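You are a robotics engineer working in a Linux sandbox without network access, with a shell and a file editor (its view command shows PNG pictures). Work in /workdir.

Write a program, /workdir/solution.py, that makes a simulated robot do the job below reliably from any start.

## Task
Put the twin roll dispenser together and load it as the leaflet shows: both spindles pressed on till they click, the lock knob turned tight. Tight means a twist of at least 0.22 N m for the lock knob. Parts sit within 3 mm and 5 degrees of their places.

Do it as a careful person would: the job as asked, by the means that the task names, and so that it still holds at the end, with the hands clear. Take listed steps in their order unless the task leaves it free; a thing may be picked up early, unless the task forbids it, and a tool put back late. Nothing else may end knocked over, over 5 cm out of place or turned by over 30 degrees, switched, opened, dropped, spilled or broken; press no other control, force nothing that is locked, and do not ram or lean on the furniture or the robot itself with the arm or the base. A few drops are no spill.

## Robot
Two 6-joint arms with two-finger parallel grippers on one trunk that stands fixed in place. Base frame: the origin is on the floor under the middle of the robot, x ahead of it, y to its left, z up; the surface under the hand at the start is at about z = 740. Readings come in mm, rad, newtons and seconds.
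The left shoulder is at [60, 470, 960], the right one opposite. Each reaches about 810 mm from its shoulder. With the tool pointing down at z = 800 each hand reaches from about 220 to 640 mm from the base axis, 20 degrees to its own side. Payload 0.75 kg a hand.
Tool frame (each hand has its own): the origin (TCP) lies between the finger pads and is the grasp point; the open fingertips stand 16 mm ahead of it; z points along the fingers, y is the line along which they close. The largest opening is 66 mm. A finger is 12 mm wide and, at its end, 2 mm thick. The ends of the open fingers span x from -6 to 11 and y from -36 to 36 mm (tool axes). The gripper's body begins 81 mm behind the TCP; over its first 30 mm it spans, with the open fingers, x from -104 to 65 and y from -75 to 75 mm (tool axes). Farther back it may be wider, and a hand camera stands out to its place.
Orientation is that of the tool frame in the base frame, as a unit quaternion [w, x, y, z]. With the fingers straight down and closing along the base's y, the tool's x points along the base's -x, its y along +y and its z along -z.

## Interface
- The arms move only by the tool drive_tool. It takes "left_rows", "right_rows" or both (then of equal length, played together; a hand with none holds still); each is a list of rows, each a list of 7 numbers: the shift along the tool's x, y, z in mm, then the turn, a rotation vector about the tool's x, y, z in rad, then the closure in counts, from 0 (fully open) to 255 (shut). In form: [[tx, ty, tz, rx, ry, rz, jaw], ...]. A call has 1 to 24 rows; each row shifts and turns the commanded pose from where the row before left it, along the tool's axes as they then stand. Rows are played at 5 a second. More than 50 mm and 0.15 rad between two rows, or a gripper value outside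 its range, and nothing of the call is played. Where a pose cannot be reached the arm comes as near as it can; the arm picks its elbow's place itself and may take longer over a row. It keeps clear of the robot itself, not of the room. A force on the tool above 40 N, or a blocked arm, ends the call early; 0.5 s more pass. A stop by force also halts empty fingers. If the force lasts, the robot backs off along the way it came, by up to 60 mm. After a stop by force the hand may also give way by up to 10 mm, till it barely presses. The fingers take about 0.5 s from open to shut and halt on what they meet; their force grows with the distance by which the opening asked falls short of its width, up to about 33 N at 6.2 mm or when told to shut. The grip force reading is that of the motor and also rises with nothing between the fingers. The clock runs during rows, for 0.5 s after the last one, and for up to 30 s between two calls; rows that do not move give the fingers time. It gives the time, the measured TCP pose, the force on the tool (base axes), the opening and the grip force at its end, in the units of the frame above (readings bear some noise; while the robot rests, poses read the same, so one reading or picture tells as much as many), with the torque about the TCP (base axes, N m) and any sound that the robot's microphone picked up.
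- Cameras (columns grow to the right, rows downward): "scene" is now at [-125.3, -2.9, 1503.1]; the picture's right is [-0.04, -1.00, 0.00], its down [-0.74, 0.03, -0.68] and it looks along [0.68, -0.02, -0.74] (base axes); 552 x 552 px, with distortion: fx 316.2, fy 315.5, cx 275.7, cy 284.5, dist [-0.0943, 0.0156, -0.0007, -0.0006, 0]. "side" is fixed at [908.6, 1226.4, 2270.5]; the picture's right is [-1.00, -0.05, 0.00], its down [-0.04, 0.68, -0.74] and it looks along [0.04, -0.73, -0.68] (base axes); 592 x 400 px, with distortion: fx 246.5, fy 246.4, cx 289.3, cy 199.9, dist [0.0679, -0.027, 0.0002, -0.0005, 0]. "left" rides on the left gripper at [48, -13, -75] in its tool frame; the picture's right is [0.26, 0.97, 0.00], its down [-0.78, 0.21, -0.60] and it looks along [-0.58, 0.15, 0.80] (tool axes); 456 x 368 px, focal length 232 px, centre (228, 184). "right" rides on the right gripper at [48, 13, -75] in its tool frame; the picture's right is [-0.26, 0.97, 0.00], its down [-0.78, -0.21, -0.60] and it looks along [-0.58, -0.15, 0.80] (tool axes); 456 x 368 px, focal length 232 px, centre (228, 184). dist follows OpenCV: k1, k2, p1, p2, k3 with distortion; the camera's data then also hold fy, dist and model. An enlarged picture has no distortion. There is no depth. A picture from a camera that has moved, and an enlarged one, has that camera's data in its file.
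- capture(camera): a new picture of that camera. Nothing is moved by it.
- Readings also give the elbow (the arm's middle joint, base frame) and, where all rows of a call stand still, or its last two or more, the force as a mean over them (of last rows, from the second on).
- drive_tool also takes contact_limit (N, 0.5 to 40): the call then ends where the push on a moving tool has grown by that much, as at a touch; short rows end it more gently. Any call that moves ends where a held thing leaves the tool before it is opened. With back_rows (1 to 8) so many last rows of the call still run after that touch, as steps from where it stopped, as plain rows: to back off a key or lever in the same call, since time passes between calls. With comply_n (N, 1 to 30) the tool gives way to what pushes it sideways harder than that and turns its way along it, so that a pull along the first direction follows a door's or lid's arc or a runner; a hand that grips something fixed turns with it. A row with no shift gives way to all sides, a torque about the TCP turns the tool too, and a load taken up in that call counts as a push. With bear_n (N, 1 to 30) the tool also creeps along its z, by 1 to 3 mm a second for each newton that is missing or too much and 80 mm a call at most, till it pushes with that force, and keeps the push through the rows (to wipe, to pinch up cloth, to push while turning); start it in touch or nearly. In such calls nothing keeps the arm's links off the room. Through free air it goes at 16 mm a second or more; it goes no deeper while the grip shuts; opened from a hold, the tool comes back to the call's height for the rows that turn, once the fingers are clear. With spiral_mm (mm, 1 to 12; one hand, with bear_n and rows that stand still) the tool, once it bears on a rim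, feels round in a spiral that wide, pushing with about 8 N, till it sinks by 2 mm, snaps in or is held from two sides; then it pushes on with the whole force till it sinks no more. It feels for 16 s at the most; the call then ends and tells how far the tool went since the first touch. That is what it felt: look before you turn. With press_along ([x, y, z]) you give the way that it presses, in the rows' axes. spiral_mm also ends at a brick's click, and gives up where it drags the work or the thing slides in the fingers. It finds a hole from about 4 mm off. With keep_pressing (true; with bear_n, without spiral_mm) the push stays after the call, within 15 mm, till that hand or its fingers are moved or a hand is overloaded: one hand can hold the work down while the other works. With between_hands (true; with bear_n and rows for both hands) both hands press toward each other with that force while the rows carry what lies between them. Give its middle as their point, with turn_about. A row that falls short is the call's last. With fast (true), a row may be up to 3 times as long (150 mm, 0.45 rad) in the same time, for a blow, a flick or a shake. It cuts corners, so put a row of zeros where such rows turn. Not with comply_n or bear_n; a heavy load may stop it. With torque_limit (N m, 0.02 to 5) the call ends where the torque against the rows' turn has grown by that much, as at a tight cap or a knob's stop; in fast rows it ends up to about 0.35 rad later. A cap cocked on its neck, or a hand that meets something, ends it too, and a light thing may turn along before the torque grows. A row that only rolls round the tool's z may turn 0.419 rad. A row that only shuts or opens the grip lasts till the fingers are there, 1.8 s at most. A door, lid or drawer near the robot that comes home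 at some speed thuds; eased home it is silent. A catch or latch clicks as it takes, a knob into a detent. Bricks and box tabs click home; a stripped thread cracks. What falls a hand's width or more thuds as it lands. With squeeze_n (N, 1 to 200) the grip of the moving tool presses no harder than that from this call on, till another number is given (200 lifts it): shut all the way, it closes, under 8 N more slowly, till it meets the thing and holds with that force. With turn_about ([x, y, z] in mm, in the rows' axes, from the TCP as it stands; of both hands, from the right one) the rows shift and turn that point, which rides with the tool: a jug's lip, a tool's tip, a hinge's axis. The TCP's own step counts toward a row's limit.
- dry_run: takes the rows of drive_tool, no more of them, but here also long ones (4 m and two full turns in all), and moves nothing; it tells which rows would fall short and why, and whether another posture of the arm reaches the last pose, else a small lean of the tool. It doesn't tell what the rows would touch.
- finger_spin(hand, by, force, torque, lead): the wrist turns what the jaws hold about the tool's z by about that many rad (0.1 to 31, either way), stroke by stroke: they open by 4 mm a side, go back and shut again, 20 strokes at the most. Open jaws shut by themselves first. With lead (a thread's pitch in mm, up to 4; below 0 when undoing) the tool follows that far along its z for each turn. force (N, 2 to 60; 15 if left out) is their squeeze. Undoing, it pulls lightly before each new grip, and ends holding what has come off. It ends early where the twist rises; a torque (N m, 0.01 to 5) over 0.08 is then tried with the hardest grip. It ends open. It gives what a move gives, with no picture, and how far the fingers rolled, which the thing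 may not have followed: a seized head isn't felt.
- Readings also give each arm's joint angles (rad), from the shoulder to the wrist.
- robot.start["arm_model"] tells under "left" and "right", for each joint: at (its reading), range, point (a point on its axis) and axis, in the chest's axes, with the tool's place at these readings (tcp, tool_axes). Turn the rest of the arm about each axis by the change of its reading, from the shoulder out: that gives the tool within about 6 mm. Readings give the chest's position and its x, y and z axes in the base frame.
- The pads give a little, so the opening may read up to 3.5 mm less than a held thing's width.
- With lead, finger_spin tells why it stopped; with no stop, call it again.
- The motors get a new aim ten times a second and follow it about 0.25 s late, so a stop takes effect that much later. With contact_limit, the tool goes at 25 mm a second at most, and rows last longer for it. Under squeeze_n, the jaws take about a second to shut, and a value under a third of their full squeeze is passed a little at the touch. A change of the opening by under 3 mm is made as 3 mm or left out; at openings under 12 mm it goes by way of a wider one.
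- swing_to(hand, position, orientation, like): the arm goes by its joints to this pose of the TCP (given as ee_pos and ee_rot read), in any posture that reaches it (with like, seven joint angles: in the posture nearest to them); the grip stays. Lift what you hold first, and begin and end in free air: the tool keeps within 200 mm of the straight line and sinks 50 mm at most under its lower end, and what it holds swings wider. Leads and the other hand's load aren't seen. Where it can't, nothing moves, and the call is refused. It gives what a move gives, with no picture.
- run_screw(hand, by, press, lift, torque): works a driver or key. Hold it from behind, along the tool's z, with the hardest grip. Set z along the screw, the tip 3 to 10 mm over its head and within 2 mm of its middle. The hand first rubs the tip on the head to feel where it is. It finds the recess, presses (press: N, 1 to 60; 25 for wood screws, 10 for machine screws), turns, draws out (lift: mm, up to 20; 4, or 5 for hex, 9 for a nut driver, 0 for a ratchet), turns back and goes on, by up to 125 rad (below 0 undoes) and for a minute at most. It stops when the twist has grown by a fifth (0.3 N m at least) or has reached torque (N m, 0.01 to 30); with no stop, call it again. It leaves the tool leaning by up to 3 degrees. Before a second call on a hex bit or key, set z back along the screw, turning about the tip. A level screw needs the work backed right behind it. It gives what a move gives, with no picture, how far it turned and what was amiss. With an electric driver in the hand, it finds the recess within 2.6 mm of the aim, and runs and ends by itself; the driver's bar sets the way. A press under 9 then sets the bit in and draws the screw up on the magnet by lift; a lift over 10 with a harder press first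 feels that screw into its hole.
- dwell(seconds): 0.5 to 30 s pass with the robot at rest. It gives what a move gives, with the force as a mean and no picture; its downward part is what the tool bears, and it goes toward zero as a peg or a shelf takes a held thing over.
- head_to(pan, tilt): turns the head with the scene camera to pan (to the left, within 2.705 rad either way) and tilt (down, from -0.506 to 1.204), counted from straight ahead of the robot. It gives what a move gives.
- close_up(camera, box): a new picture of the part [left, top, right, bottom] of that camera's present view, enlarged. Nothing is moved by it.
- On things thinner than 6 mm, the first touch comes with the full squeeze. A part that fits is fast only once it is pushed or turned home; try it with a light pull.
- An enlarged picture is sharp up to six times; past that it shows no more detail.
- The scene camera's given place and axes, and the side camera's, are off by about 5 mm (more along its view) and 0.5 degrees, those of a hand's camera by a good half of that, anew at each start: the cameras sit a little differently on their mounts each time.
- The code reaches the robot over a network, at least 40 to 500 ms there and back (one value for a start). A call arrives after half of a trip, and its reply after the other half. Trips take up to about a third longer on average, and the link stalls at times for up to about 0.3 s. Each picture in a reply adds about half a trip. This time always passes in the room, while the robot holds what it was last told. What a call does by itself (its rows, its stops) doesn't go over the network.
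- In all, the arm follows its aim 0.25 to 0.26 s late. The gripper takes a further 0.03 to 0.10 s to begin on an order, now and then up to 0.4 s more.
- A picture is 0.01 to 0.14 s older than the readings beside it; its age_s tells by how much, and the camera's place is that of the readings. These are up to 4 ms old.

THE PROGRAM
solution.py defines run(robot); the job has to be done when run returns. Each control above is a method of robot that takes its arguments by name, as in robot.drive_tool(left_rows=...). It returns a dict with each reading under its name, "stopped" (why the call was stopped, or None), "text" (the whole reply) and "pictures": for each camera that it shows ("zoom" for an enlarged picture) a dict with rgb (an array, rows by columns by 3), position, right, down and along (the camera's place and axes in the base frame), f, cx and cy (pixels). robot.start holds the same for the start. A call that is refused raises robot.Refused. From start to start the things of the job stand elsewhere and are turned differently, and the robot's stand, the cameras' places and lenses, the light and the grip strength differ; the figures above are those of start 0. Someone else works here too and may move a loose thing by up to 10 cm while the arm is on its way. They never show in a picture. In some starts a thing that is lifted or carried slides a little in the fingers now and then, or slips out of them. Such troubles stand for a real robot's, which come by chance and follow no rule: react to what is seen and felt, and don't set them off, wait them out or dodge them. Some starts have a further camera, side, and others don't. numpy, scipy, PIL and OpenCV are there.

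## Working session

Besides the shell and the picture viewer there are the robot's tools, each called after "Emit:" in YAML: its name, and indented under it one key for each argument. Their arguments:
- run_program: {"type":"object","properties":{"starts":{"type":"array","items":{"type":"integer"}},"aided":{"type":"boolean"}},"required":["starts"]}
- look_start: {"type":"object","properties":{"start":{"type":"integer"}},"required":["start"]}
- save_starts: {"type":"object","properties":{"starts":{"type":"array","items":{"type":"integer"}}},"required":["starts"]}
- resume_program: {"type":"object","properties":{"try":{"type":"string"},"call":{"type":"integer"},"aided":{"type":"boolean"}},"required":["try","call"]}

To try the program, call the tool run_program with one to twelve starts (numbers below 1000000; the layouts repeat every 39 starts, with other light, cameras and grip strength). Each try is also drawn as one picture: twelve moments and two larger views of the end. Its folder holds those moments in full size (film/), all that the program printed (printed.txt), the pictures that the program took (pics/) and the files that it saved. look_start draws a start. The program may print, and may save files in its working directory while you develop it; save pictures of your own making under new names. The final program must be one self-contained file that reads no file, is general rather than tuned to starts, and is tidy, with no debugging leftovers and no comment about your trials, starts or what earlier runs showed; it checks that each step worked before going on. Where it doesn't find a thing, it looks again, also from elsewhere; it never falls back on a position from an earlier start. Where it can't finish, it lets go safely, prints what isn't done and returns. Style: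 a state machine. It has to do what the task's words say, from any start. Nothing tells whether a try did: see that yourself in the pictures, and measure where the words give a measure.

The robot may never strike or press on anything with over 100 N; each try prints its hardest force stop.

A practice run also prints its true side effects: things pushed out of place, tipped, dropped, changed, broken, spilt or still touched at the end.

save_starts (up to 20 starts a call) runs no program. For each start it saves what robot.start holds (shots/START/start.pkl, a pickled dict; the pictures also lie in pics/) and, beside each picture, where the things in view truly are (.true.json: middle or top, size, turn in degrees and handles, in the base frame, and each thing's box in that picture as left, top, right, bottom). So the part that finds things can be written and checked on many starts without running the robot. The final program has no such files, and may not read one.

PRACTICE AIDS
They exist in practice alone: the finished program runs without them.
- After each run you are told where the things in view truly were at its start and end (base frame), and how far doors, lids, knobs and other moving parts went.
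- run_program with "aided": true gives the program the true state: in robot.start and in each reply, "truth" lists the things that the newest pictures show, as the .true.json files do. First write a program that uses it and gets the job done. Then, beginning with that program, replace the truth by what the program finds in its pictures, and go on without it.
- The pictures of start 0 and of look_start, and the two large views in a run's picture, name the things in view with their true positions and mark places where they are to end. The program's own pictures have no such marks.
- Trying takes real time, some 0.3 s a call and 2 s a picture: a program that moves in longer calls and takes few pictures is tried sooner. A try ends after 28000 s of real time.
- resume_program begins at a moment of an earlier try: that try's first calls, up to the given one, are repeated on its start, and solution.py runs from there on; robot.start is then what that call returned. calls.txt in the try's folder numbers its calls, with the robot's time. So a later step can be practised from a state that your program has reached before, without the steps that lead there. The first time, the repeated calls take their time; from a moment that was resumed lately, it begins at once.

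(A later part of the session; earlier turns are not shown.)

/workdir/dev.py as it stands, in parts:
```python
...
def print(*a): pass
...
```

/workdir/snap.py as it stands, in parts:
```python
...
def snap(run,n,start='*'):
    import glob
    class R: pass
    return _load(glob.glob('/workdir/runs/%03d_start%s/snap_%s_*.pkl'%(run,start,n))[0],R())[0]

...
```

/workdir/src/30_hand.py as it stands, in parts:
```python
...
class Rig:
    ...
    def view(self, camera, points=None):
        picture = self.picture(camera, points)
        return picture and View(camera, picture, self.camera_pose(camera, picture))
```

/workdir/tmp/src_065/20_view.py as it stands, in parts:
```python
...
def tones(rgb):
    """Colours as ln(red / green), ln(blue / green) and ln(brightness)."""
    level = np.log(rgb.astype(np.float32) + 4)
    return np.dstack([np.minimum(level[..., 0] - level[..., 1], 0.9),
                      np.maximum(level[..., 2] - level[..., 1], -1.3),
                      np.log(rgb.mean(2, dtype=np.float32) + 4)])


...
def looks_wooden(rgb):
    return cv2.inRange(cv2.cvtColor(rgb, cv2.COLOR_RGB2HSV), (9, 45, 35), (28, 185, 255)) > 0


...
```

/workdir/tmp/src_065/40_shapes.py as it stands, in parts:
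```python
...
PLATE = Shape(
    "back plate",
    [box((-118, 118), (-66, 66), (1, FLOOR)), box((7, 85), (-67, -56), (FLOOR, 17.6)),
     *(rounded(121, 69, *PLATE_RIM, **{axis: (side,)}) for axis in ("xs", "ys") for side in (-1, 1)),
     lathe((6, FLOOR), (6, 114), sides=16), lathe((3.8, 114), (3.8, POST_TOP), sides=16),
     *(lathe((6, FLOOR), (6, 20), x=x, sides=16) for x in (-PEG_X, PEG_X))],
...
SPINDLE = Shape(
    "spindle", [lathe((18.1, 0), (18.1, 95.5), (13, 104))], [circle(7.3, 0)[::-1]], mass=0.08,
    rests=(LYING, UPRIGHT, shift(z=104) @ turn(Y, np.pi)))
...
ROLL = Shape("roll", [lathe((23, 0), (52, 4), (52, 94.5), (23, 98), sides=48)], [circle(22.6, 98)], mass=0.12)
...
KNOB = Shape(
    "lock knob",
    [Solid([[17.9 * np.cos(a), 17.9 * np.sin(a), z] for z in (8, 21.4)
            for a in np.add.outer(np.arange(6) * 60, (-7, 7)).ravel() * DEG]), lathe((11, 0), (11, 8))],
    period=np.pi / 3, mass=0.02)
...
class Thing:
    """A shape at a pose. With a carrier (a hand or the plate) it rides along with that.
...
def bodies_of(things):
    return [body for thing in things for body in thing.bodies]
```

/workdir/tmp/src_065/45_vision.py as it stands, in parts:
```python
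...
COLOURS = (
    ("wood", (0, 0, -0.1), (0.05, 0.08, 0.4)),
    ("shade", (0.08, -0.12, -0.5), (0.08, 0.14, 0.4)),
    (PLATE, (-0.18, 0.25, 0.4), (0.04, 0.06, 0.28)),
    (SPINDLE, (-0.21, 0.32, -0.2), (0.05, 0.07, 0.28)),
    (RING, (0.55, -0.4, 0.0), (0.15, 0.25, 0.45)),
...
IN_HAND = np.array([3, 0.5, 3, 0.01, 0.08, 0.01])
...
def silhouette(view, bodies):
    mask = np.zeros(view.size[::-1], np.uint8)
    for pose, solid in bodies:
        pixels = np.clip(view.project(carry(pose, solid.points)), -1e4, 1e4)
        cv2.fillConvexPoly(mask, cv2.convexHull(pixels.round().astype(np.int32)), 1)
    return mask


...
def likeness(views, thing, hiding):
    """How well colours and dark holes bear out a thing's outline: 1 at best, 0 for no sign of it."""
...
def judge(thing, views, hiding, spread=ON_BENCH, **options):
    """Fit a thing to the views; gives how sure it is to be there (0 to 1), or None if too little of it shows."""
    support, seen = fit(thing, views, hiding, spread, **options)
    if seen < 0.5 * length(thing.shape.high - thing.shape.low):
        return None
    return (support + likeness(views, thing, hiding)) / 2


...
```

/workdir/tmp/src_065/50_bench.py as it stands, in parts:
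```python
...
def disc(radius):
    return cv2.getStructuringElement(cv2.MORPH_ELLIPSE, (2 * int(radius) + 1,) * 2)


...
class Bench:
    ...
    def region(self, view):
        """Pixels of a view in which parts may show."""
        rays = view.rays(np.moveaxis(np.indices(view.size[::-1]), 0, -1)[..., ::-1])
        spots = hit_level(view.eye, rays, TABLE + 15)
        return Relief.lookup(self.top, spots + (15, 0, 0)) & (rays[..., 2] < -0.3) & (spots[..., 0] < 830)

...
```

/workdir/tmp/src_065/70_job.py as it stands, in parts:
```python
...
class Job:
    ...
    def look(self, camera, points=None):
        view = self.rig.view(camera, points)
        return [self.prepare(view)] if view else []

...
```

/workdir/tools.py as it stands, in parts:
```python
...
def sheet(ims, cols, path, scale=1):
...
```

```bash
cd /workdir; cat src/60_plan.py
```

```text
# ----------------------------------------------------------------- planning

@dataclass
class Handling:
    """How a kind of part is held.

    One of the spots (in the part's frame) is brought to one of the contacts (in the
    tool frame) with the fingers leaning by one of the pitches (degrees). They come
    and go with the opening, and hold the width with the squeeze (N).
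    """
    spots: list
    contacts: list
    pitches: range
    width: float
    opening: float
    squeeze: float = 200.0


HANDLING = {
    PLATE: Handling([(0, 0, 131)], [(4, 0, 7)], range(-20, 56, 15), 8, 36),
    SPINDLE: Handling([(0, 0, z) for z in (20, 70, 84)], [(4, 0, 4)], range(-45, 56, 10), 36, 62),
    RING: Handling([(0, 0, 8)], [(4, 0, 9.5)], range(-30, 41, 10), 56, 66),
    ROLL: Handling([(0, 0, 80), (0, 0, 90)], [(4, -36, 5), (4, 36, 5)], range(-30, 31, 15), 30, 46, 8),
    SHUTTER: Handling([(x, 0, 80) for x in (-28, 28)], [(4, 0, 8)], range(-40, 41, 10), 4, 12),
    COVER: Handling([(0, 0, 123)], [(4, 0, 10)], range(-30, 41, 10), 42, 60),
    KNOB: Handling([(0, 0, 15)], [(0, 0, 7)], range(-40, 41, 20), 33, 46),
}
PICK_HOVER = 50.0
FARTHEST = 690.0
CLEARING = 2.0
PARKED = np.array([-0.78, -0.39, 1.9, 0.0, 1.63, 0.0])


@dataclass(eq=False)
class Seat:
    """A part's place in the plate's frame.

    A hand serves it up to reach from its shoulder. The part starts to go in
    at mouth above it, and may be let go from drop above it.
    """
    shape: Shape
    pose: np.ndarray
    reach: float
    mouth: float
    drop: float = 0.0
    part: Thing = None

    def goals(self):
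        """The poses in the plate's frame in which a part fills this seat."""
        period = self.shape.period if self.shape in (SHUTTER, COVER) else 15 * DEG
        return self.pose @ turn(Z, np.arange(0, 2 * np.pi - 0.01, period))


def leaflet():
    """The seats in the order in which they are filled."""
    pegs = (-PEG_X, PEG_X)
    return [*(Seat(SPINDLE, shift(x, 0, FLOOR), 690, 16) for x in pegs),
            *(Seat(RING, shift(x, 0, FLOOR), 670, 104, 30) for x in pegs),
            *(Seat(ROLL, shift(x, 0, FLOOR + 10), 585, 94, 36) for x in pegs),
            Seat(SHUTTER, shift(*SLOT), 570, 13.6),
            Seat(COVER, shift(z=FLOOR), 640, POST_TOP - FLOOR),
            Seat(KNOB, shift(z=FLOOR + 131), 570, 8)]


@dataclass(eq=False)
class Move:
    """A hand takes a thing by a grip (the tool's pose in the thing's frame) to a goal.

    With a seat the goal is in the plate's frame; without one it is a spot on the bench.
    The hand lets go from rise above the goal.
    """
    cost: float
    hand: Hand
    thing: Thing
    grip: np.ndarray
    goal: np.ndarray
    rise: float
    seat: Seat = None

    @property
    def hover(self):
        return self.seat.mouth + 7 if self.seat else 22.0


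@functools.cache
def hand_points(width):
    return skin(gripper_bodies(width), 11)


def distance_from(side, poses):
    return length(poses[..., :2, 3] - shoulder(side)[:2])


def grips_for(thing):
    """Tool poses in a thing's frame by which it can be taken as it stands."""
    way, pose = HANDLING[thing.shape], thing.pose
    if lies(pose):
        skews = np.add.outer((0, 180), (-28, -14, 0, 14, 28)).reshape(-1, 1) * DEG
        facings = turn(Z, np.arctan2(pose[1, 2], pose[0, 2]) + skews) @ turn(X, np.array([-15, 0, 15]) * DEG)
    else:
        axes = make_pose(pose[:3, :3], 0) @ turn(X, np.pi * (lean(pose) > 90 * DEG))
        facings = axes @ turn(Z, np.arange(0, 360, {SHUTTER: 180, KNOB: 60}.get(thing.shape, 15)) * DEG)
    attitudes = (facings.reshape(-1, 1, 4, 4) @ pointing(0, np.array(way.pitches) * DEG)).reshape(-1, 4, 4)
    tools = np.concatenate([shift(*spot) @ attitudes @ shift(*-np.array(contact))
                            for spot in carry(pose, np.array(way.spots)) for contact in way.contacts])
    tips = carry(tools, np.array([[x, side * (way.opening / 2 + 2), 16] for x in (-2, 10) for side in (-1, 1)]))
    back = np.maximum(thing.points[:, 2].min() + 1.5 - tips[..., 2].min(1), 0) / -tools[:, 2, 2]
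    grips = (inverse(pose) @ tools @ shift(z=-back))[way.contacts[0][2] + back < 13.5]
    if thing.shape is ROLL:
        # Upright fingers go deep into the core; leaning ones would meet its rim there.
        grips = grips[(lean(grips) > 174 * DEG) == (grips[:, 2, 3] < 88)]
    if thing.shape is SPINDLE:
        points = carry(grips, hand_points(way.opening))
        beside = (points[..., 2] > -3) & (points[..., 2] < SPINDLE.high[2] + 3)
        grips = grips[~(beside & (length(points[..., :2]) < SPINDLE.high[0] + 2.5)).any(1)]
    return grips


def grip_costs(shape, grips, seated):
    """What speaks against some grips, for a part that goes to its seat or that is only put down."""
    if shape is SPINDLE:
        skew, off_middle = abs(grips[:, 2, 1]), abs(grips[:, 2, 3] - 70)
        return np.where(seated & ((skew > 0.12) | (off_middle > 25)), np.inf, 6 * skew + off_middle / 30)
    if shape in (ROLL, KNOB):
        return np.where(lean(grips) > 174 * DEG, 0, np.inf if seated else 1)
    return 0.5 * grips[:, 0, 1] ** 2 * (shape is COVER)


def slanted(grips, inset=7.0, across=0.0, tilt=8.0):
    """Grips on the shutter once it is slanted about its lower corner under the fingers and set off from the slot's end."""
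    end = np.sign(grips[..., 0, 3])
    corner = shift(end * SHUTTER.high[0])
    return corner @ shift(-end * inset, across) @ turn(Y, end * tilt * DEG) @ inverse(corner) @ grips


def platform_depth(hand, tools, points):
    """How deep the robot takes its gripper to be in its platform; it goes by its own readings."""
    return KEEP_OUT.depth(tool_pose(hand.side, hand.rig.calibration.joints(hand.side, tools)), points)


def levelled(poses, share):
    """Tool poses turned about the wrist, so that on its way from the first to the last the load tilts no more than it must."""
    upward = unit(np.outer(1 - share, poses[0, 2, :3]) + np.outer(share, poses[-1, 2, :3]))
    upward = np.einsum("nij,nj->ni", poses[:, :3, :3], upward)
    righting = unit(np.cross(upward, (0, 0, 1))) * np.arccos(upward[:, 2:].clip(-1, 1))
    wrists = poses @ shift(z=-HAND)
    wrists[:, :3, :3] = Rotation.from_rotvec(righting).as_matrix() @ wrists[:, :3, :3]
    return wrists @ shift(z=HAND)


def arch_over(hand, poses, points, near, wide, load):
    """Raise a crossing until some points clear the near relief and, as far as the arm reaches, are well above the wide one.

    Gives the way up, across and down, the clearance that it lacks, and whether it is sound.
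    """
    steps = np.arange(len(poses))
    slope = 10 * np.maximum(abs(steps - steps[:, None]) - 1, 0)
    ends = poses[[0, -1]]
    easy = min(575, 595 - 80 * load)
    stretches = length(hand.wrists(shift(z=near.depth(ends, points).clip(0) + 12) @ ends)).clip(easy, 601)
    stretches = np.interp(steps / steps[-1], (0, 0.4, 0.6, 1), (stretches[0], easy, easy, stretches[1]))

    def arch(need):
        lift = (need.clip(0, 300) - slope).max(1)
        return np.minimum(np.maximum.accumulate(lift), np.maximum.accumulate(lift[::-1])[::-1])

    def raised(heights, at=steps):
        """Joint angles and poses that the arm takes to raise some poses, and how far it strays from the vertical."""
        aims = shift(z=heights) @ poses[at]
        q = hand.joints(aims, stretches[at])
        tools = hand.rig.calibration.tool(hand.side, q)
        return q, tools, length(tools[..., :3, 3] - aims[..., :3, 3]) + 300 * length(tools[..., :3, 2] - aims[..., :3, 2])

    ladder = np.arange(0, 240, 8.0)
    ceiling = np.r_[0, ladder][(raised(ladder[:, None])[2] < 60).cumprod(0).sum(0)]
    lift = least = wanted = np.zeros(len(poses))
    for again in range(3):
        _, tools, stray = raised(lift)
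        if stray.max() > 1 or not again:
            touching = np.maximum(near.depth(tools, points) + 1.3 * near.margin,
                                  platform_depth(hand, tools, hand_points(hand.OPENING)) + 8)
            least, wanted = np.maximum([least, wanted], [arch(lift + touching), arch(lift + wide.depth(tools, points) + 32)])
            lift = np.maximum(least, np.minimum(wanted, (ceiling + slope).min(1)))
    up, down = (np.r_[np.linspace(0, height, int(height / 16) + 2), height] for height in lift[[0, -1]])
    q, path, stray = raised(np.r_[up, lift[::3], down[::-1]], np.r_[[0] * len(up), steps[::3], [-1] * len(down)])
    sound = (within_limits(q, 0.08).all() and abs(np.diff(q, axis=0)).max() < 0.45 and stray.max() < 80
             and (near.depth(path[stray > 5], points) < 0).all())
    return path, np.maximum(wanted - lift, 0).mean() + stray.mean() / 8, sound


def route(hand, start, end, points, near, wide, load=0.0):
    """Tool poses from start to end that take some points over a relief, and whether that way is sound.

    The heavier the load, the less the arm stretches on the way.
    """
    first, last = hand.joints(np.array([start, end]))
    rows = int((abs(last - first) / (0.045, 0.08, 0.08, 0.1, 0.1, 0.1)).max()) + 4
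    share = (1 - np.cos(np.linspace(0, np.pi, 3 * rows + 1))) / 2
    ways = []
    for level, tuck in itertools.product((True, False), (0, 0.3, 0.6)):
        bulge = np.outer(np.sin(np.pi * share), (0, -tuck, tuck, 0, 0, 0))
        poses = hand.rig.calibration.tool(hand.side, first + np.outer(share, last - first) + bulge)
        path, lack, sound = arch_over(hand, levelled(poses, share) if level else poses, points, near, wide, load)
        ways.append((not sound, not level if sound else level, lack + 5 * tuck, path))
        if sound and lack < 1.5 or tuck == 0.6 and not min(way[0] for way in ways):
            break
    flawed, *_, path = min(ways, key=lambda way: way[:3])
    return path, not flawed


class Planner:
    """Finds moves for one thing among all the others."""

    def __init__(self, rig, bench, thing):
        self.rig, self.bench, self.thing = rig, bench, thing
        self.tight, self.near, self.wide = (bench.relief(margin, thing) for margin in (3, 9, 21))
        self.points = hand_points(HANDLING[thing.shape].opening)
        if thing.carrier:
            self.grips, self.picking = inverse(thing.local)[None], {thing.carrier: np.zeros(1)}
        else:
            grips = grips_for(thing)
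            variety = min(thing.mishaps, 3) * np.random.default_rng(thing.mishaps).random(len(grips))
            tools = thing.pose @ grips
            picking = {hand: self.effort(hand, tools, variety + self.lifting(hand, tools), PICK_HOVER)[0]
                       for hand in rig.hands.values()}
            usable = np.isfinite(list(picking.values())).any(0)
            self.grips = grips[usable]
            self.picking = {hand: cost[usable] for hand, cost in picking.items() if np.isfinite(cost).any()}

    def lifting(self, hand, tools):
        """What it costs that the shoulder may stall in lifting the thing from some tool poses."""
        excess = burden(hand.side, self.rig.calibration.joints(hand.side, tools), self.bench.mass(self.thing)) - 10.5
        return np.where(excess < 1.3, 14 * np.maximum(excess, 0) ** 2, np.inf)

    def strain(self, hand, tools, hover):
        """How awkward tool poses are; the heavier the thing, the more bent the elbow has to be."""
        q, above = (self.rig.calibration.joints(hand.side, shift(z=height) @ tools) for height in (0, hover))
        cost = strain(q) + strain(above) + 0.6 * (np.pi - lean(tools)) ** 2
        bend = q[..., 2] - 0.2 - 1.15 * self.bench.mass(self.thing)
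        return np.where(bend > 0, cost + 40 * np.maximum(0.25 - bend, 0) ** 2, np.inf)

    def effort(self, hand, tools, cost, hover, drop=0.0):
        """Some costs plus what it takes to reach tool poses, and how far above each the hand has to stop."""
        cost = cost + np.zeros(tools.shape[:-2])
        cost[np.isfinite(cost)] += self.strain(hand, tools[np.isfinite(cost)], hover)
        tried = np.isfinite(cost) & (cost <= np.sort(cost, axis=None)[:1200][-1])
        rise, crowded = np.full(cost.shape, np.inf), np.zeros(cost.shape)
        rise[tried] = np.maximum(self.tight.depth(tools[tried], self.points) + 1, 0)
        clear = rise <= drop
        clear[clear] = platform_depth(hand, tools[clear], self.points) < 0
        crowded[clear] = self.near.depth(tools[clear], self.points) > rise[clear]
        return np.where(clear, cost + rise / 25 + crowded, np.inf), rise

    def moves(self, goals, goal_costs, seat=None):
        """The best few moves of each hand to one of the goals."""
        frame = self.bench.one(PLATE).pose if seat else UPRIGHT
        hover, drop = (seat.mouth + 10, seat.drop) if seat else (PICK_HOVER, 8 * bool(self.thing.carrier))
        for hand, picking in self.picking.items() if len(goals) else ():
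            cost = goal_costs[:, None] + picking + grip_costs(self.thing.shape, self.grips, bool(seat))
            if self.thing.shape is ROLL:
                # A roll swings round to leaning fingers, so its goal has to be in reach of upright ones too.
                cost[np.ix_(distance_from(hand.side, frame @ goals) > 560, lean(self.grips) < 174 * DEG)] = np.inf
            if self.thing.shape is SHUTTER and seat:
                cost += self.strain(hand, frame @ goals[:, None] @ slanted(self.grips), hover)
            cost, rise = self.effort(hand, frame @ goals[:, None] @ self.grips, cost, hover, drop)
            for i in np.argsort(cost.min(1))[:12]:
                for j in np.argsort(cost[i])[:2]:
                    if np.isfinite(cost[i, j]):
                        yield Move(cost[i, j], hand, self.thing, self.grips[j], goals[i], rise[i, j], seat)

    def to_seats(self, seats):
        return [move for seat in seats for move in self.moves(seat.goals(), np.zeros(len(seat.goals())), seat)]

    def free_spots(self, yaws, room, gone=(), way=0):
        """Poses in which the thing would rest on bare wood with some room around it, once some parts are gone."""
        rest = self.thing.shape.rests[way]
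        x, y = np.mgrid[240:640:15, -660:661:15].reshape(2, -1, 1)
        spots = (shift(x, y, TABLE) @ turn(Z, yaws)).reshape(-1, 4, 4)
        free = cv2.erode(np.uint8(self.bench.bare), disc(6 / CELL)) > 0
        free &= self.bench.relief(room, self.thing, *gone).heights <= TABLE
        rim = cv2.convexHull(np.float32(carry(rest, self.thing.shape.points)[:, :2]))[:, 0]
        rim = along_loop(np.pad(rim, ((0, 0), (0, 1))), 20)[0]
        for scale in (0, 0.33, 0.67, 1):
            centred = rim.mean(0) + scale * (rim - rim.mean(0))
            spots = spots[Relief.lookup(free, carry(spots, centred)).all(1)]
        return spots @ rest

    def crowding(self, spots, room, gone=()):
        return self.bench.relief(room, self.thing, *gone).depth(spots, self.thing.shape.points[::3]) > 5

    def to_stopover(self, seats, station):
        """Moves that put the thing down where a hand can take it on to a seat of the plate at a station."""
        shape = self.thing.shape
        if shape is SHUTTER or not self.picking:
            return []
        grips = grips_for(Thing(shape, shift(z=TABLE) @ shape.rests[0]))
        goals = station @ np.concatenate([seat.goals() for seat in seats])
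        fitting = {hand: self.effort(hand, goals[:, None] @ grips, grip_costs(shape, grips, True),
                                     seats[0].mouth + 10, seats[0].drop)[0].min(0) for hand in self.rig.hands.values()}
        fitting = {hand: cost for hand, cost in fitting.items() if np.isfinite(cost).any()}
        spots = self.free_spots(np.arange(0, 360, 30) * DEG, 15)
        for hands in (self.picking, fitting):
            spots = spots[sum((distance_from(hand.side, spots) < FARTHEST for hand in hands), np.zeros(len(spots))) > 0]
        spots = spots[~in_the_way(shape, spots, station, 12)]
        spots = np.random.default_rng(0).permutation(spots)[:400]
        onward = np.full(len(spots), np.inf)
        for hand, cost in fitting.items():
            tools = spots[:, None] @ grips[np.isfinite(cost)]
            onward = np.minimum(onward, (cost[np.isfinite(cost)] + self.strain(hand, tools, PICK_HOVER)).min(1))
        onward += self.crowding(spots, 36) + in_the_way(shape, spots, station, 60)
        return list(self.moves(spots, onward + 3))

    def aside(self, parts, way=0):
        """Moves that put the thing down well away from some parts; a held shutter goes back into its block."""
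        if self.thing.shape is SHUTTER:
            slots = self.bench.one(BLOCK).pose @ turn(Z, np.array([0, np.pi])) @ SHUTTER.rests[0]
            return list(self.moves(slots, np.zeros(2))) if self.thing.carrier else []
        spots = np.random.default_rng(0).permutation(self.free_spots(np.arange(0, 360, 30) * DEG, 21, way=way))[:400]
        nearest = np.min([length(spots[:, :3, 3] - thing.middle) for thing in (*parts, self.bench.one(PLATE))], 0)
        return list(self.moves(spots, np.maximum(400 - nearest, 0) / 50 + self.crowding(spots, 45)))

    def to_station(self, seats, limit, movable):
        """Moves that bring the plate to where its remoteness and the clearing of that spot cost less than a limit."""
        plate = self.thing
        spots = self.free_spots(heading(plate.pose) + np.arange(-180, 180, 10) * DEG, 15, movable)
        costs = remoteness(self.bench, seats, spots)
        spots, costs = spots[costs < limit], costs[costs < limit]
        costs += sum(CLEARING * in_the_way(part.shape, part.pose, spots) for part in movable)
        spots, costs = spots[costs < limit], costs[costs < limit]
        costs += abs(wrap(heading(spots) - heading(plate.pose))) + length(spots[:, :3, 3] - plate.pose[:3, 3]) / 400
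        costs += 1.5 * self.crowding(spots, 30, movable) + 1.0 * self.crowding(spots, 60, movable)
        best = np.argsort(costs)
        best = np.r_[best[:150], best[150::len(best) // 300 + 1]]
        return list(self.moves(spots[best], costs[best]))

    def carrying(self, move, start):
        """The route by which a move carries its thing from a tool pose to above its goal."""
        frame = self.bench.one(PLATE).pose if move.seat else UPRIGHT
        points = carry(inverse(self.thing.pose @ move.grip), skin(self.bench.with_riders(self.thing), 16))
        return route(move.hand, start, shift(z=move.hover) @ frame @ move.goal @ move.grip,
                     np.vstack([self.points, points]), self.near, self.wide, self.bench.mass(self.thing))

    def works(self, move):
        """Whether the hand gets to the thing, and with it to the goal."""
        pick = self.thing.pose @ move.grip
        parked = self.rig.calibration.tool(move.hand.side, PARKED)
        return self.carrying(move, pick)[1] and (self.thing.carrier or route(
            move.hand, parked, shift(z=PICK_HOVER) @ pick, self.points, self.near, self.wide)[1])


def in_the_way(shape, poses, stations, room=0.0):
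    """Whether a part would be under the plate at a station, or too near it to be picked up later."""
    corners = shape.points[::len(shape.points) // 24 + 1]
    points = carry(inverse(stations) @ poses, np.vstack([corners * (1, 1, share) for share in (0.25, 0.5, 0.75, 1)]))
    gap = (abs(points[..., :2]) - PLATE.high[:2]).max(-1).min(-1)
    return gap < room + (70 if shape is KNOB else 18)


def remoteness(bench, seats, plate_poses):
    """How hard it would be to fill some seats with the plate at these poses.

    The plate can be moved again before the closing, so until then the closing counts no more
    than such a move; with both rolls on, that move is about as much as an arm can lift.
    """
    loading = closing = 0
    for seat in seats:
        costs = []
        distances = np.array([[distance_from(side, part.pose) for part in bench.loose(seat.shape)] or [0] for side in SIDES])
        for side, far in zip(SIDES, (distances > np.maximum(FARTHEST, distances.min(0))).mean(1)):
            beyond = distance_from(side, plate_poses @ seat.pose) - seat.reach
            costs.append((np.maximum(beyond + 60, 0) / 45) ** 2 + 20 * (beyond > 0)
                         + far * {SHUTTER: 100, ROLL: 40, KNOB: 20, COVER: 10}.get(seat.shape, 4))
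        if seat.shape in (SHUTTER, COVER, KNOB):
            closing = closing + np.minimum(*costs)
        else:
            loading = loading + np.minimum(*costs)
    rolls = sum(seat.shape is ROLL for seat in seats)
    return loading + np.minimum(closing, (np.inf, 25, 12)[rolls] + closing / 40)


@contextlib.contextmanager
def supposing(thing, local, carrier=None):
    """Plan as if a thing stood somewhere else."""
    before, thing.carrier, thing.local = (thing.carrier, thing.local), carrier, local
    yield
    thing.carrier, thing.local = before


def first_that_works(options, sequel=None, tries=8):
    """The cheapest of some (move, planner) pairs that works and after which the sequel finds a way on."""
    for move, planner in sorted(options, key=lambda option: option[0].cost):
        if not planner.works(move):
            continue
        if move.seat or not sequel:
            return move
        with supposing(move.thing, move.goal):
            goes_on = sequel(move.thing)
        tries -= 1
        if goes_on or not tries:
            return move if goes_on else None
    return None


class Strategy:
    """Chooses the next move toward filling the empty seats in their order.

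    The plate is brought to a station that both hands reach well; small parts that lie there
    are put aside first. Then each part goes to its seat, by a stopover if it needs another grip.
    """

    def __init__(self, rig, bench, empty):
        self.rig, self.bench, self.empty = rig, bench, empty
        self.plate, self.shape = bench.one(PLATE), empty[0].shape

    def seats(self, shape):
        return [seat for seat in self.empty if seat.shape is shape]

    def next_move(self):
        held = next((thing for thing in self.bench.things if isinstance(thing.carrier, Hand)), None)
        if held:
            return self.going_on(held)
        for stray in filter(self.bench.astray, self.bench.things):
            if move := self.going_on(stray):
                return move
        parts = self.bench.loose(self.shape)
        if self.shape is KNOB:
            return self.fitting(parts) or self.making_room(parts)
        movable = [part for shape in (SPINDLE, RING, ROLL, KNOB) for part in self.bench.loose(shape)]
        hurdle = np.interp(self.bench.mass(self.plate), (0.27, 0.6, 0.7), (3, 8, 18))
        move = self.shifting_plate(remoteness(self.bench, self.empty, self.plate.pose) - hurdle, movable)
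        if self.shape is COVER and not move and not self.knob_follows():
            move = (self.clearing(self.bench.one(KNOB), self.plate.pose, lambda _: self.knob_follows())
                    or self.shifting_plate(np.inf, movable, lambda _: self.fitting(parts) and self.knob_follows()))
        return (move or self.fitting(parts) or self.making_room(parts)
                or self.shifting_plate(np.inf, movable, lambda _: self.fitting(parts)))

    def going_on(self, part):
        """The best move for a part in the hand or astray; after repeated mishaps it is put down for a new grip."""
        if part is self.plate:
            return self.shifting_plate(np.inf, []) or self.putting_aside(part)
        move = part.shape is self.shape and self.fitting([part])
        if part.shape is SHUTTER or move and not (part.carrier and part.mishaps > 1):
            return move
        return self.clearing(part, self.plate.pose) or self.putting_aside(part) or move

    def putting_aside(self, part):
        """A move that puts a part down anywhere, in any way that it can rest."""
        planner = Planner(self.rig, self.bench, part)
        moves = (first_that_works([(move, planner) for move in planner.aside([], way)]) for way in range(len(part.shape.rests)))
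        return next(filter(None, moves), None)

    def knob_follows(self):
        """Whether the knob can still be fitted once the cover is on and the plate cannot be moved any more."""
        with supposing(self.bench.one(COVER), self.empty[0].pose, self.plate):
            return not self.bench.one(KNOB) or Strategy(self.rig, self.bench, self.empty[1:]).next_move()

    def fitting(self, parts, stopovers=True):
        """The best move for one of some parts toward its seat."""
        seats, planners = self.seats(self.shape), [Planner(self.rig, self.bench, part) for part in parts]
        options = [(move, planner) for planner in planners for move in planner.to_seats(seats)]
        move = first_that_works(options)
        if stopovers and (not move or move.cost > 4.5):
            options += [(move, planner) for planner in planners for move in planner.to_stopover(seats, self.plate.pose)]
            move = first_that_works(options, lambda part: self.fitting([part], False))
        return move

    def clearing(self, part, station, sequel=None):
        """A move that takes a part out of the way of the plate at a station."""
        planner = Planner(self.rig, self.bench, part)
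        moves = planner.to_stopover(self.seats(part.shape), station)
        return first_that_works([(move, planner) for move in moves], sequel, 3)

    def making_room(self, parts):
        """A move of a neighbour after which one of some parts can be fitted."""
        others = [thing for thing in self.bench.things
                  if thing.shape is not self.shape and self.seats(thing.shape) and not thing.carrier]
        for thing in sorted(others, key=lambda thing: min(length(thing.middle - part.middle) for part in parts))[:3]:
            planner = Planner(self.rig, self.bench, thing)
            options = [(move, planner) for move in planner.aside(parts)]
            if move := first_that_works(options, lambda _: self.fitting(parts), 2):
                return move
        return None

    def shifting_plate(self, limit, movable, sequel=None):
        """A move of the plate to a station that costs less than a limit, or of a part that lies there."""
        planner = Planner(self.rig, self.bench, self.plate)
        moves = planner.to_station(self.empty, limit, movable) if limit > 0 else []
        for move in sorted(moves, key=lambda move: move.cost)[:24:2]:
            blockers = [part for part in movable if in_the_way(part.shape, part.pose, move.goal)]
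            if not first_that_works([(move, planner)], None if blockers else sequel):
                continue
            if not blockers:
                return move
            if all(clearings := [self.clearing(part, move.goal) for part in blockers]):
                return min(clearings, key=lambda clearing: clearing.cost)
        return None
```

```bash
cd /workdir; cat an52.py | head -30; python3 an52.py | cut -c1-150 | tail -60; sed -n 1,125p src/40_shapes.py
```

```text
import glob,re
seen=set(); tot=set()
for d in sorted(glob.glob('runs/0[4-6]*_start*')):
    try: L=open(d+'/trace.txt').read().split('\n')
    except: continue
    if not L[0].startswith('0 0s'): continue
    st=d.split('start')[1]; cur='';n=0
    if 'seated 9' in L[-2] or True: tot.add(st)
    for i,l in enumerate(L):
        if re.match(r'\d+ \d+s approach',l): cur=l
        if re.match(r'\d+ \d+s transport',l): n+=1
        if re.match(r'\d+ \d+s \w+',l): state=l
        if l.startswith('   !') and 'left the tool' in l:
            print(d[5:],'lift',n,cur.split('approach ')[-1].split(' cost')[0],'|',' '.join(state.split()[:3]),'|',L[-2].split('real')[-1])
print(len(tot))
054_start0 lift 6 spindle left spot [344.97 611.  ] | 186 324s transport |  seated 9
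054_start0 lift 11 roll left seat | 373 661s survey |  seated 9
054_start2 lift 12 cover right seat | 461 829s transport |  seated 9
054_start2 lift 13 cover right seat | 479 867s transport |  seated 9
054_start6 lift 9 roll left seat | 337 590s transport |  seated 9
054_start7 lift 10 roll left seat | 359 705s survey |  seated 9
055_start14 lift 3 back plate right spot [390. 150.] | 115 214s transport |  seated 9
057_start41 lift 3 back plate right spot [405. 120.] | 119 203s transport |  seated 9
057_start54 lift 5 spindle left seat | 188 357s transport |  seated 0
058_start48 lift 6 shutter right seat | 282 528s transport |  seated 0
059_start134 lift 5 spindle left spot [359.97 289.  ] | 185 367s transport |  seated 6
059_start137 lift 5 spindle left seat | 188 374s transport |  seated 6
060_start145 lift 4 spindle left seat | 165 417s align |  seated 0
064_start195 lift 5 spindle left spot [269.97 611.  ] | 188 400s transport |  seated 9
064_start202 lift 10 back plate left spot [345. -30.] | 373 696s transport |  seated 9
064_start205 lift 11 back plate left spot [390. -45.] | 354 677s transport |  seated 9
064_start231 lift 6 spindle left spot [596.   450.03] | 207 407s transport |  seated 9
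065_start206 lift 3 back plate right spot [390.  60.] | 118 233s transport |  seated 9
065_start206 lift 7 spindle left seat | 223 453s transport |  seated 9
065_start206 lift 16 cover right seat | 561 1159s transport |  seated 9
065_start207 lift 3 back plate right spot [390.  60.] | 117 233s transport |  seated 8
065_start207 lift 10 back plate left spot [345. -45.] | 368 760s transport |  seated 8
065_start207 lift 11 back plate left spot [345. -45.] | 387 803s transport |  seated 8
065_start207 lift 17 lock knob right seat | 614 1289s survey |  seated 8
065_start229 lift 3 spindle left seat | 119 232s transport |  seated 9
065_start230 lift 10 roll left spot [435. 420.] | 375 744s transport |  seated 9
87


# ------------------------------------------------------------------- shapes

class Solid:
    """A convex body, given by its corners."""

    def __init__(self, points):
        hull = ConvexHull(points)
        self.points = hull.points[hull.vertices]
        self.faces = np.unique(hull.equations.round(3), axis=0)
        self.middle = self.points.mean(0)
        self.radius = length(self.points - self.middle).max()

    def entry(self, eye, rays):
        """How far each unit ray from the eye goes before it enters; inf if it misses or starts inside."""
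        entry = np.full(len(rays), np.inf)
        near = length(np.cross(rays, self.middle - eye)) < self.radius
        if near.any() and (self.faces @ np.r_[eye, 1]).max() > 0:
            rate = rays[near] @ self.faces[:, :3].T + 1e-9
            crossing = -(self.faces @ np.r_[eye, 1]) / rate
            enter = np.where(rate < 0, crossing, 0).max(1)
            entry[near] = np.where(enter < np.where(rate > 0, crossing, np.inf).min(1), enter, np.inf)
        return entry


def circle(radius, z, x=0.0, y=0.0, sides=36):
    angle = np.arange(sides) * 2 * np.pi / sides
    return np.c_[x + radius * np.cos(angle), y + radius * np.sin(angle), np.full(sides, z)]


def box(xs, ys, zs):
    return Solid(list(itertools.product(xs, ys, zs)))


def lathe(*profile, x=0.0, sides=36):
    """A round body through the (radius, z) points of a profile."""
    return Solid(np.vstack([circle(radius, z, x, sides=sides) for radius, z in profile]))


def rounded(half_x, half_y, *profile, xs=(-1, 1), ys=(-1, 1)):
    """A body over some corners of a rectangle, rounded off by the (radius, z) points of a profile."""
    return Solid(np.vstack([circle(radius, z, i * half_x, j * half_y, 16)
                            for i in xs for j in ys for radius, z in profile]))


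def rectangle(xs, ys, z):
    return np.array([[xs[i], ys[j], z] for i, j in ((0, 0), (1, 0), (1, 1), (0, 1))], float)


def along_loop(loop, spacing):
    """Points spaced along a closed polygon, and its direction at each."""
    sides = np.roll(loop, -1, 0) - loop
    ends = np.cumsum(length(sides))
    count = int(ends[-1] / spacing) + 4
    places = (np.arange(count) + 0.5) * ends[-1] / count
    side = np.searchsorted(ends, places)
    direction = unit(sides)[side]
    return loop[side] + sides[side] - direction * (ends[side] - places)[:, None], direction


UPRIGHT = np.eye(4)


@dataclass(eq=False)
class Shape:
    """A kind of thing, with its origin in the middle of its underside.

    holes are the mouths of dark openings, counterclockwise as seen from outside;
    period is the turn about z after which it looks the same (0 if it is round);
    rests are the ways in which it can stand or lie on the bench.
    """
    name: str
    solids: list
    holes: list = field(default_factory=list)
    period: float = 0.0
    mass: float = 0.03
    rests: tuple = (UPRIGHT,)

    def __post_init__(self):
        self.points = np.vstack([solid.points for solid in self.solids])
        self.low, self.high = self.points.min(0), self.points.max(0)
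        self.middle = (self.low + self.high) / 2


PEG_X, FLOOR, POST_TOP = 64.0, 4.0, 143.0
SLOT = np.array([46.0, -61.5, FLOOR])
LYING = shift(-52, 0, 18) @ turn(Y, np.pi / 2)
PLATE_RIM = ((5.2, 0), (7, 3), (7, 13.7))
COVER_WALL = ((7, 0), (7, 113), (5, 115))

PLATE = Shape(
    "back plate",
    [box((-118, 118), (-66, 66), (1, FLOOR)), box((7, 85), (-67, -56), (FLOOR, 17.6)),
     *(rounded(121, 69, *PLATE_RIM, **{axis: (side,)}) for axis in ("xs", "ys") for side in (-1, 1)),
     lathe((6, FLOOR), (6, 114), sides=16), lathe((3.8, 114), (3.8, POST_TOP), sides=16),
     *(lathe((6, FLOOR), (6, 20), x=x, sides=16) for x in (-PEG_X, PEG_X))],
    [rectangle((10, 82), (-63.8, -59.0), 17.6)], period=2 * np.pi, mass=0.27)
SPINDLE = Shape(
    "spindle", [lathe((18.1, 0), (18.1, 95.5), (13, 104))], [circle(7.3, 0)[::-1]], mass=0.08,
    rests=(LYING, UPRIGHT, shift(z=104) @ turn(Y, np.pi)))
RING = Shape("brake ring", [lathe((28, 0), (28, 9.3), (27, 10))], [circle(18.8, 9.3)], mass=0.02)
ROLL = Shape("roll", [lathe((23, 0), (52, 4), (52, 94.5), (23, 98), sides=48)], [circle(22.6, 98)], mass=0.12)
SHUTTER = Shape("shutter", [box((-35.5, 35.5), (-2, 2), (0, 90))], period=np.pi, rests=(shift(z=8),))
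BLOCK = Shape("slotted block", [box((-45, 45), (-25, 25), (0, 28))], period=np.pi)
COVER = Shape(
    "cover",
    [rounded(117, 65, (7, 97), *COVER_WALL[1:]), rounded(117, 65, *COVER_WALL, ys=(1,)),
     *(rounded(117, 65, *COVER_WALL, xs=(side,)) for side in (-1, 1)),
     *(box((side * 82, side * 117), (-72, -69), (0, 97)) for side in (-1, 1)), lathe((21, 115), (21, 131))],
    [circle(4.5, 131)], period=2 * np.pi, mass=0.25)
KNOB = Shape(
    "lock knob",
    [Solid([[17.9 * np.cos(a), 17.9 * np.sin(a), z] for z in (8, 21.4)
            for a in np.add.outer(np.arange(6) * 60, (-7, 7)).ravel() * DEG]), lathe((11, 0), (11, 8))],
    period=np.pi / 3, mass=0.02)

# A finger as it stands when shut, by its x range and thickness at some z; then the gripper's body.
FINGER = Solid([[x, y, z] for z, xs, thickness in ((16, (-2, 10), 2), (-29, (-10, 23), 21), (-81, (-22, 34), 21))
                for x in xs for y in (0, thickness)])
GRIPPER = (box((-25, 35), (-75, 75), (-110, -81)), box((-35, 35), (-32, 32), (-235, -105)),
           box((-112, -62), (-24, 24), (-150, -95)), box((-62, -35), (-24, 24), (-150, -115)),
           box((42, 68), (-26, 26), (-96, -68)))
ARM_LINK = box((-35, 35), (-35, 35), (-30, 330))
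```

```bash
cd /workdir; cat ed.py; cat > an56.py <<'E'
import sys; from snap import *
from tools import sheet
J=snap(65,253,233); B=J.bench
def sc(view,wt,floor):
    rgb = cv2.GaussianBlur(view.rgb, (0, 0), 0.8); reg=B.region(view)
    tone, wood = tones(rgb), looks_wooden(rgb)&reg
    if wood.mean() > 0.15: wt[view.camera] = np.percentile(tone[wood], (50, 70), axis=0)[(0, 0, 1), (0, 1, 2)] - (0, 0, 0.05)
    tone -= wt[view.camera]; chances = {}
    for key, mean, spread in COLOURS:
        distance = np.square((tone - np.float32(mean)) / np.float32(spread)).sum(2)
        chances[key] = chances.get(key, 0) + (1 + distance / 6) ** -5
    if floor:
        beyond=~reg&(cv2.dilate(silhouette(view,view.arms+bodies_of(view.T)),disc(5))==0)&(tone[...,2]>-1)
        if beyond.mean()>.05:
            m=np.median(tone[beyond],0); s=np.median(abs(tone[beyond]-m),0)*1.5+(.01,.02,.05); print('floor',m,s,beyond.mean())
            chances['floor']=~reg*3*(1+np.square((tone-m)/s).sum(2)/6)**-5
    total = sum(chances.values()) + 1e-3
    view.colours = {key: np.float32(value / total) for key, value in chances.items()}
    view.colours[PLATE] += 0.8 * view.colours[SPINDLE]
    view.colours[SPINDLE] += 0.45 * view.colours[KNOB]
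ims=[]
for floor in (0,1):
    D=[look('/workdir/runs/065_start233/look_%03d.pkl'%n) for n in (254,255)]
    wt={'scene': np.array([ 0.18, -0.25,  4.93]), 'left': np.array([ 0.19, -0.26,  4.79])}
    for d in D: d['view'].T=d['T']; sc(d['view'],wt,floor); v=d['view']; ims.append(cv2.resize(np.uint8(np.dstack([v.colours[ROLL],v.colours['wood']+v.colours['shade'],v.colours[PLATE].clip(0,1)])*255),(370,300)))
    d=D[0]; t=d['moved']; V=[x['view'] for x in D]
    for vs in (V,V[:1],V[1:]):
        t=Thing(ROLL,d['moved'].pose); m=t.middle
        print(floor,[v.camera for v in vs],judge(t,vs,d['hide'](d['moved']),IN_HAND,frame=d['hands']['left'][2]),likeness(vs,t,d['hide'](d['moved'])),t.middle-m)
sheet(ims,4,'/workdir/tmp/a.png')
E
python3 an56.py
```

```text
def edit(p):
    global s,path
    import glob
    path=glob.glob('/workdir/src/%s*'%p)[0] if p[0].isdigit() else p; s=open(path).read()
def rep(a,b,new):
    global s
    assert s.count(a)==1,(a,s.count(a))
    i=s.index(a); j=s.index(b,i) if b else len(s); s=s[:i]+new+s[j:]; open(path,'w').write(s)
def sub(a,b):
    global s
    assert s.count(a)==1,(a,s.count(a)); s=s.replace(a,b); open(path,'w').write(s)
0 ['left', 'scene'] 0.48185614468753657 0.4623732316710137 [ 0.48 -0.46  0.32]
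0 ['left'] 0.6722971866695353 0.7139198183726806 [ 0.8   1.57 -5.07]
0 ['scene'] 0.4162057601932171 0.36784572679624056 [ 1.18  0.29 -0.48]
floor [-0.03  0.16  0.07] [0.03 0.03 0.11] 0.42714897080445285
1 ['left', 'scene'] 0.5107333389293575 0.5259301172519562 [ 0.48 -0.46  0.3 ]
1 ['left'] 0.6722971866695353 0.7139198183726806 [ 0.8   1.57 -5.07]
1 ['scene'] 0.4621262856650904 0.4608401938724621 [ 1.17  0.27 -0.49]
```

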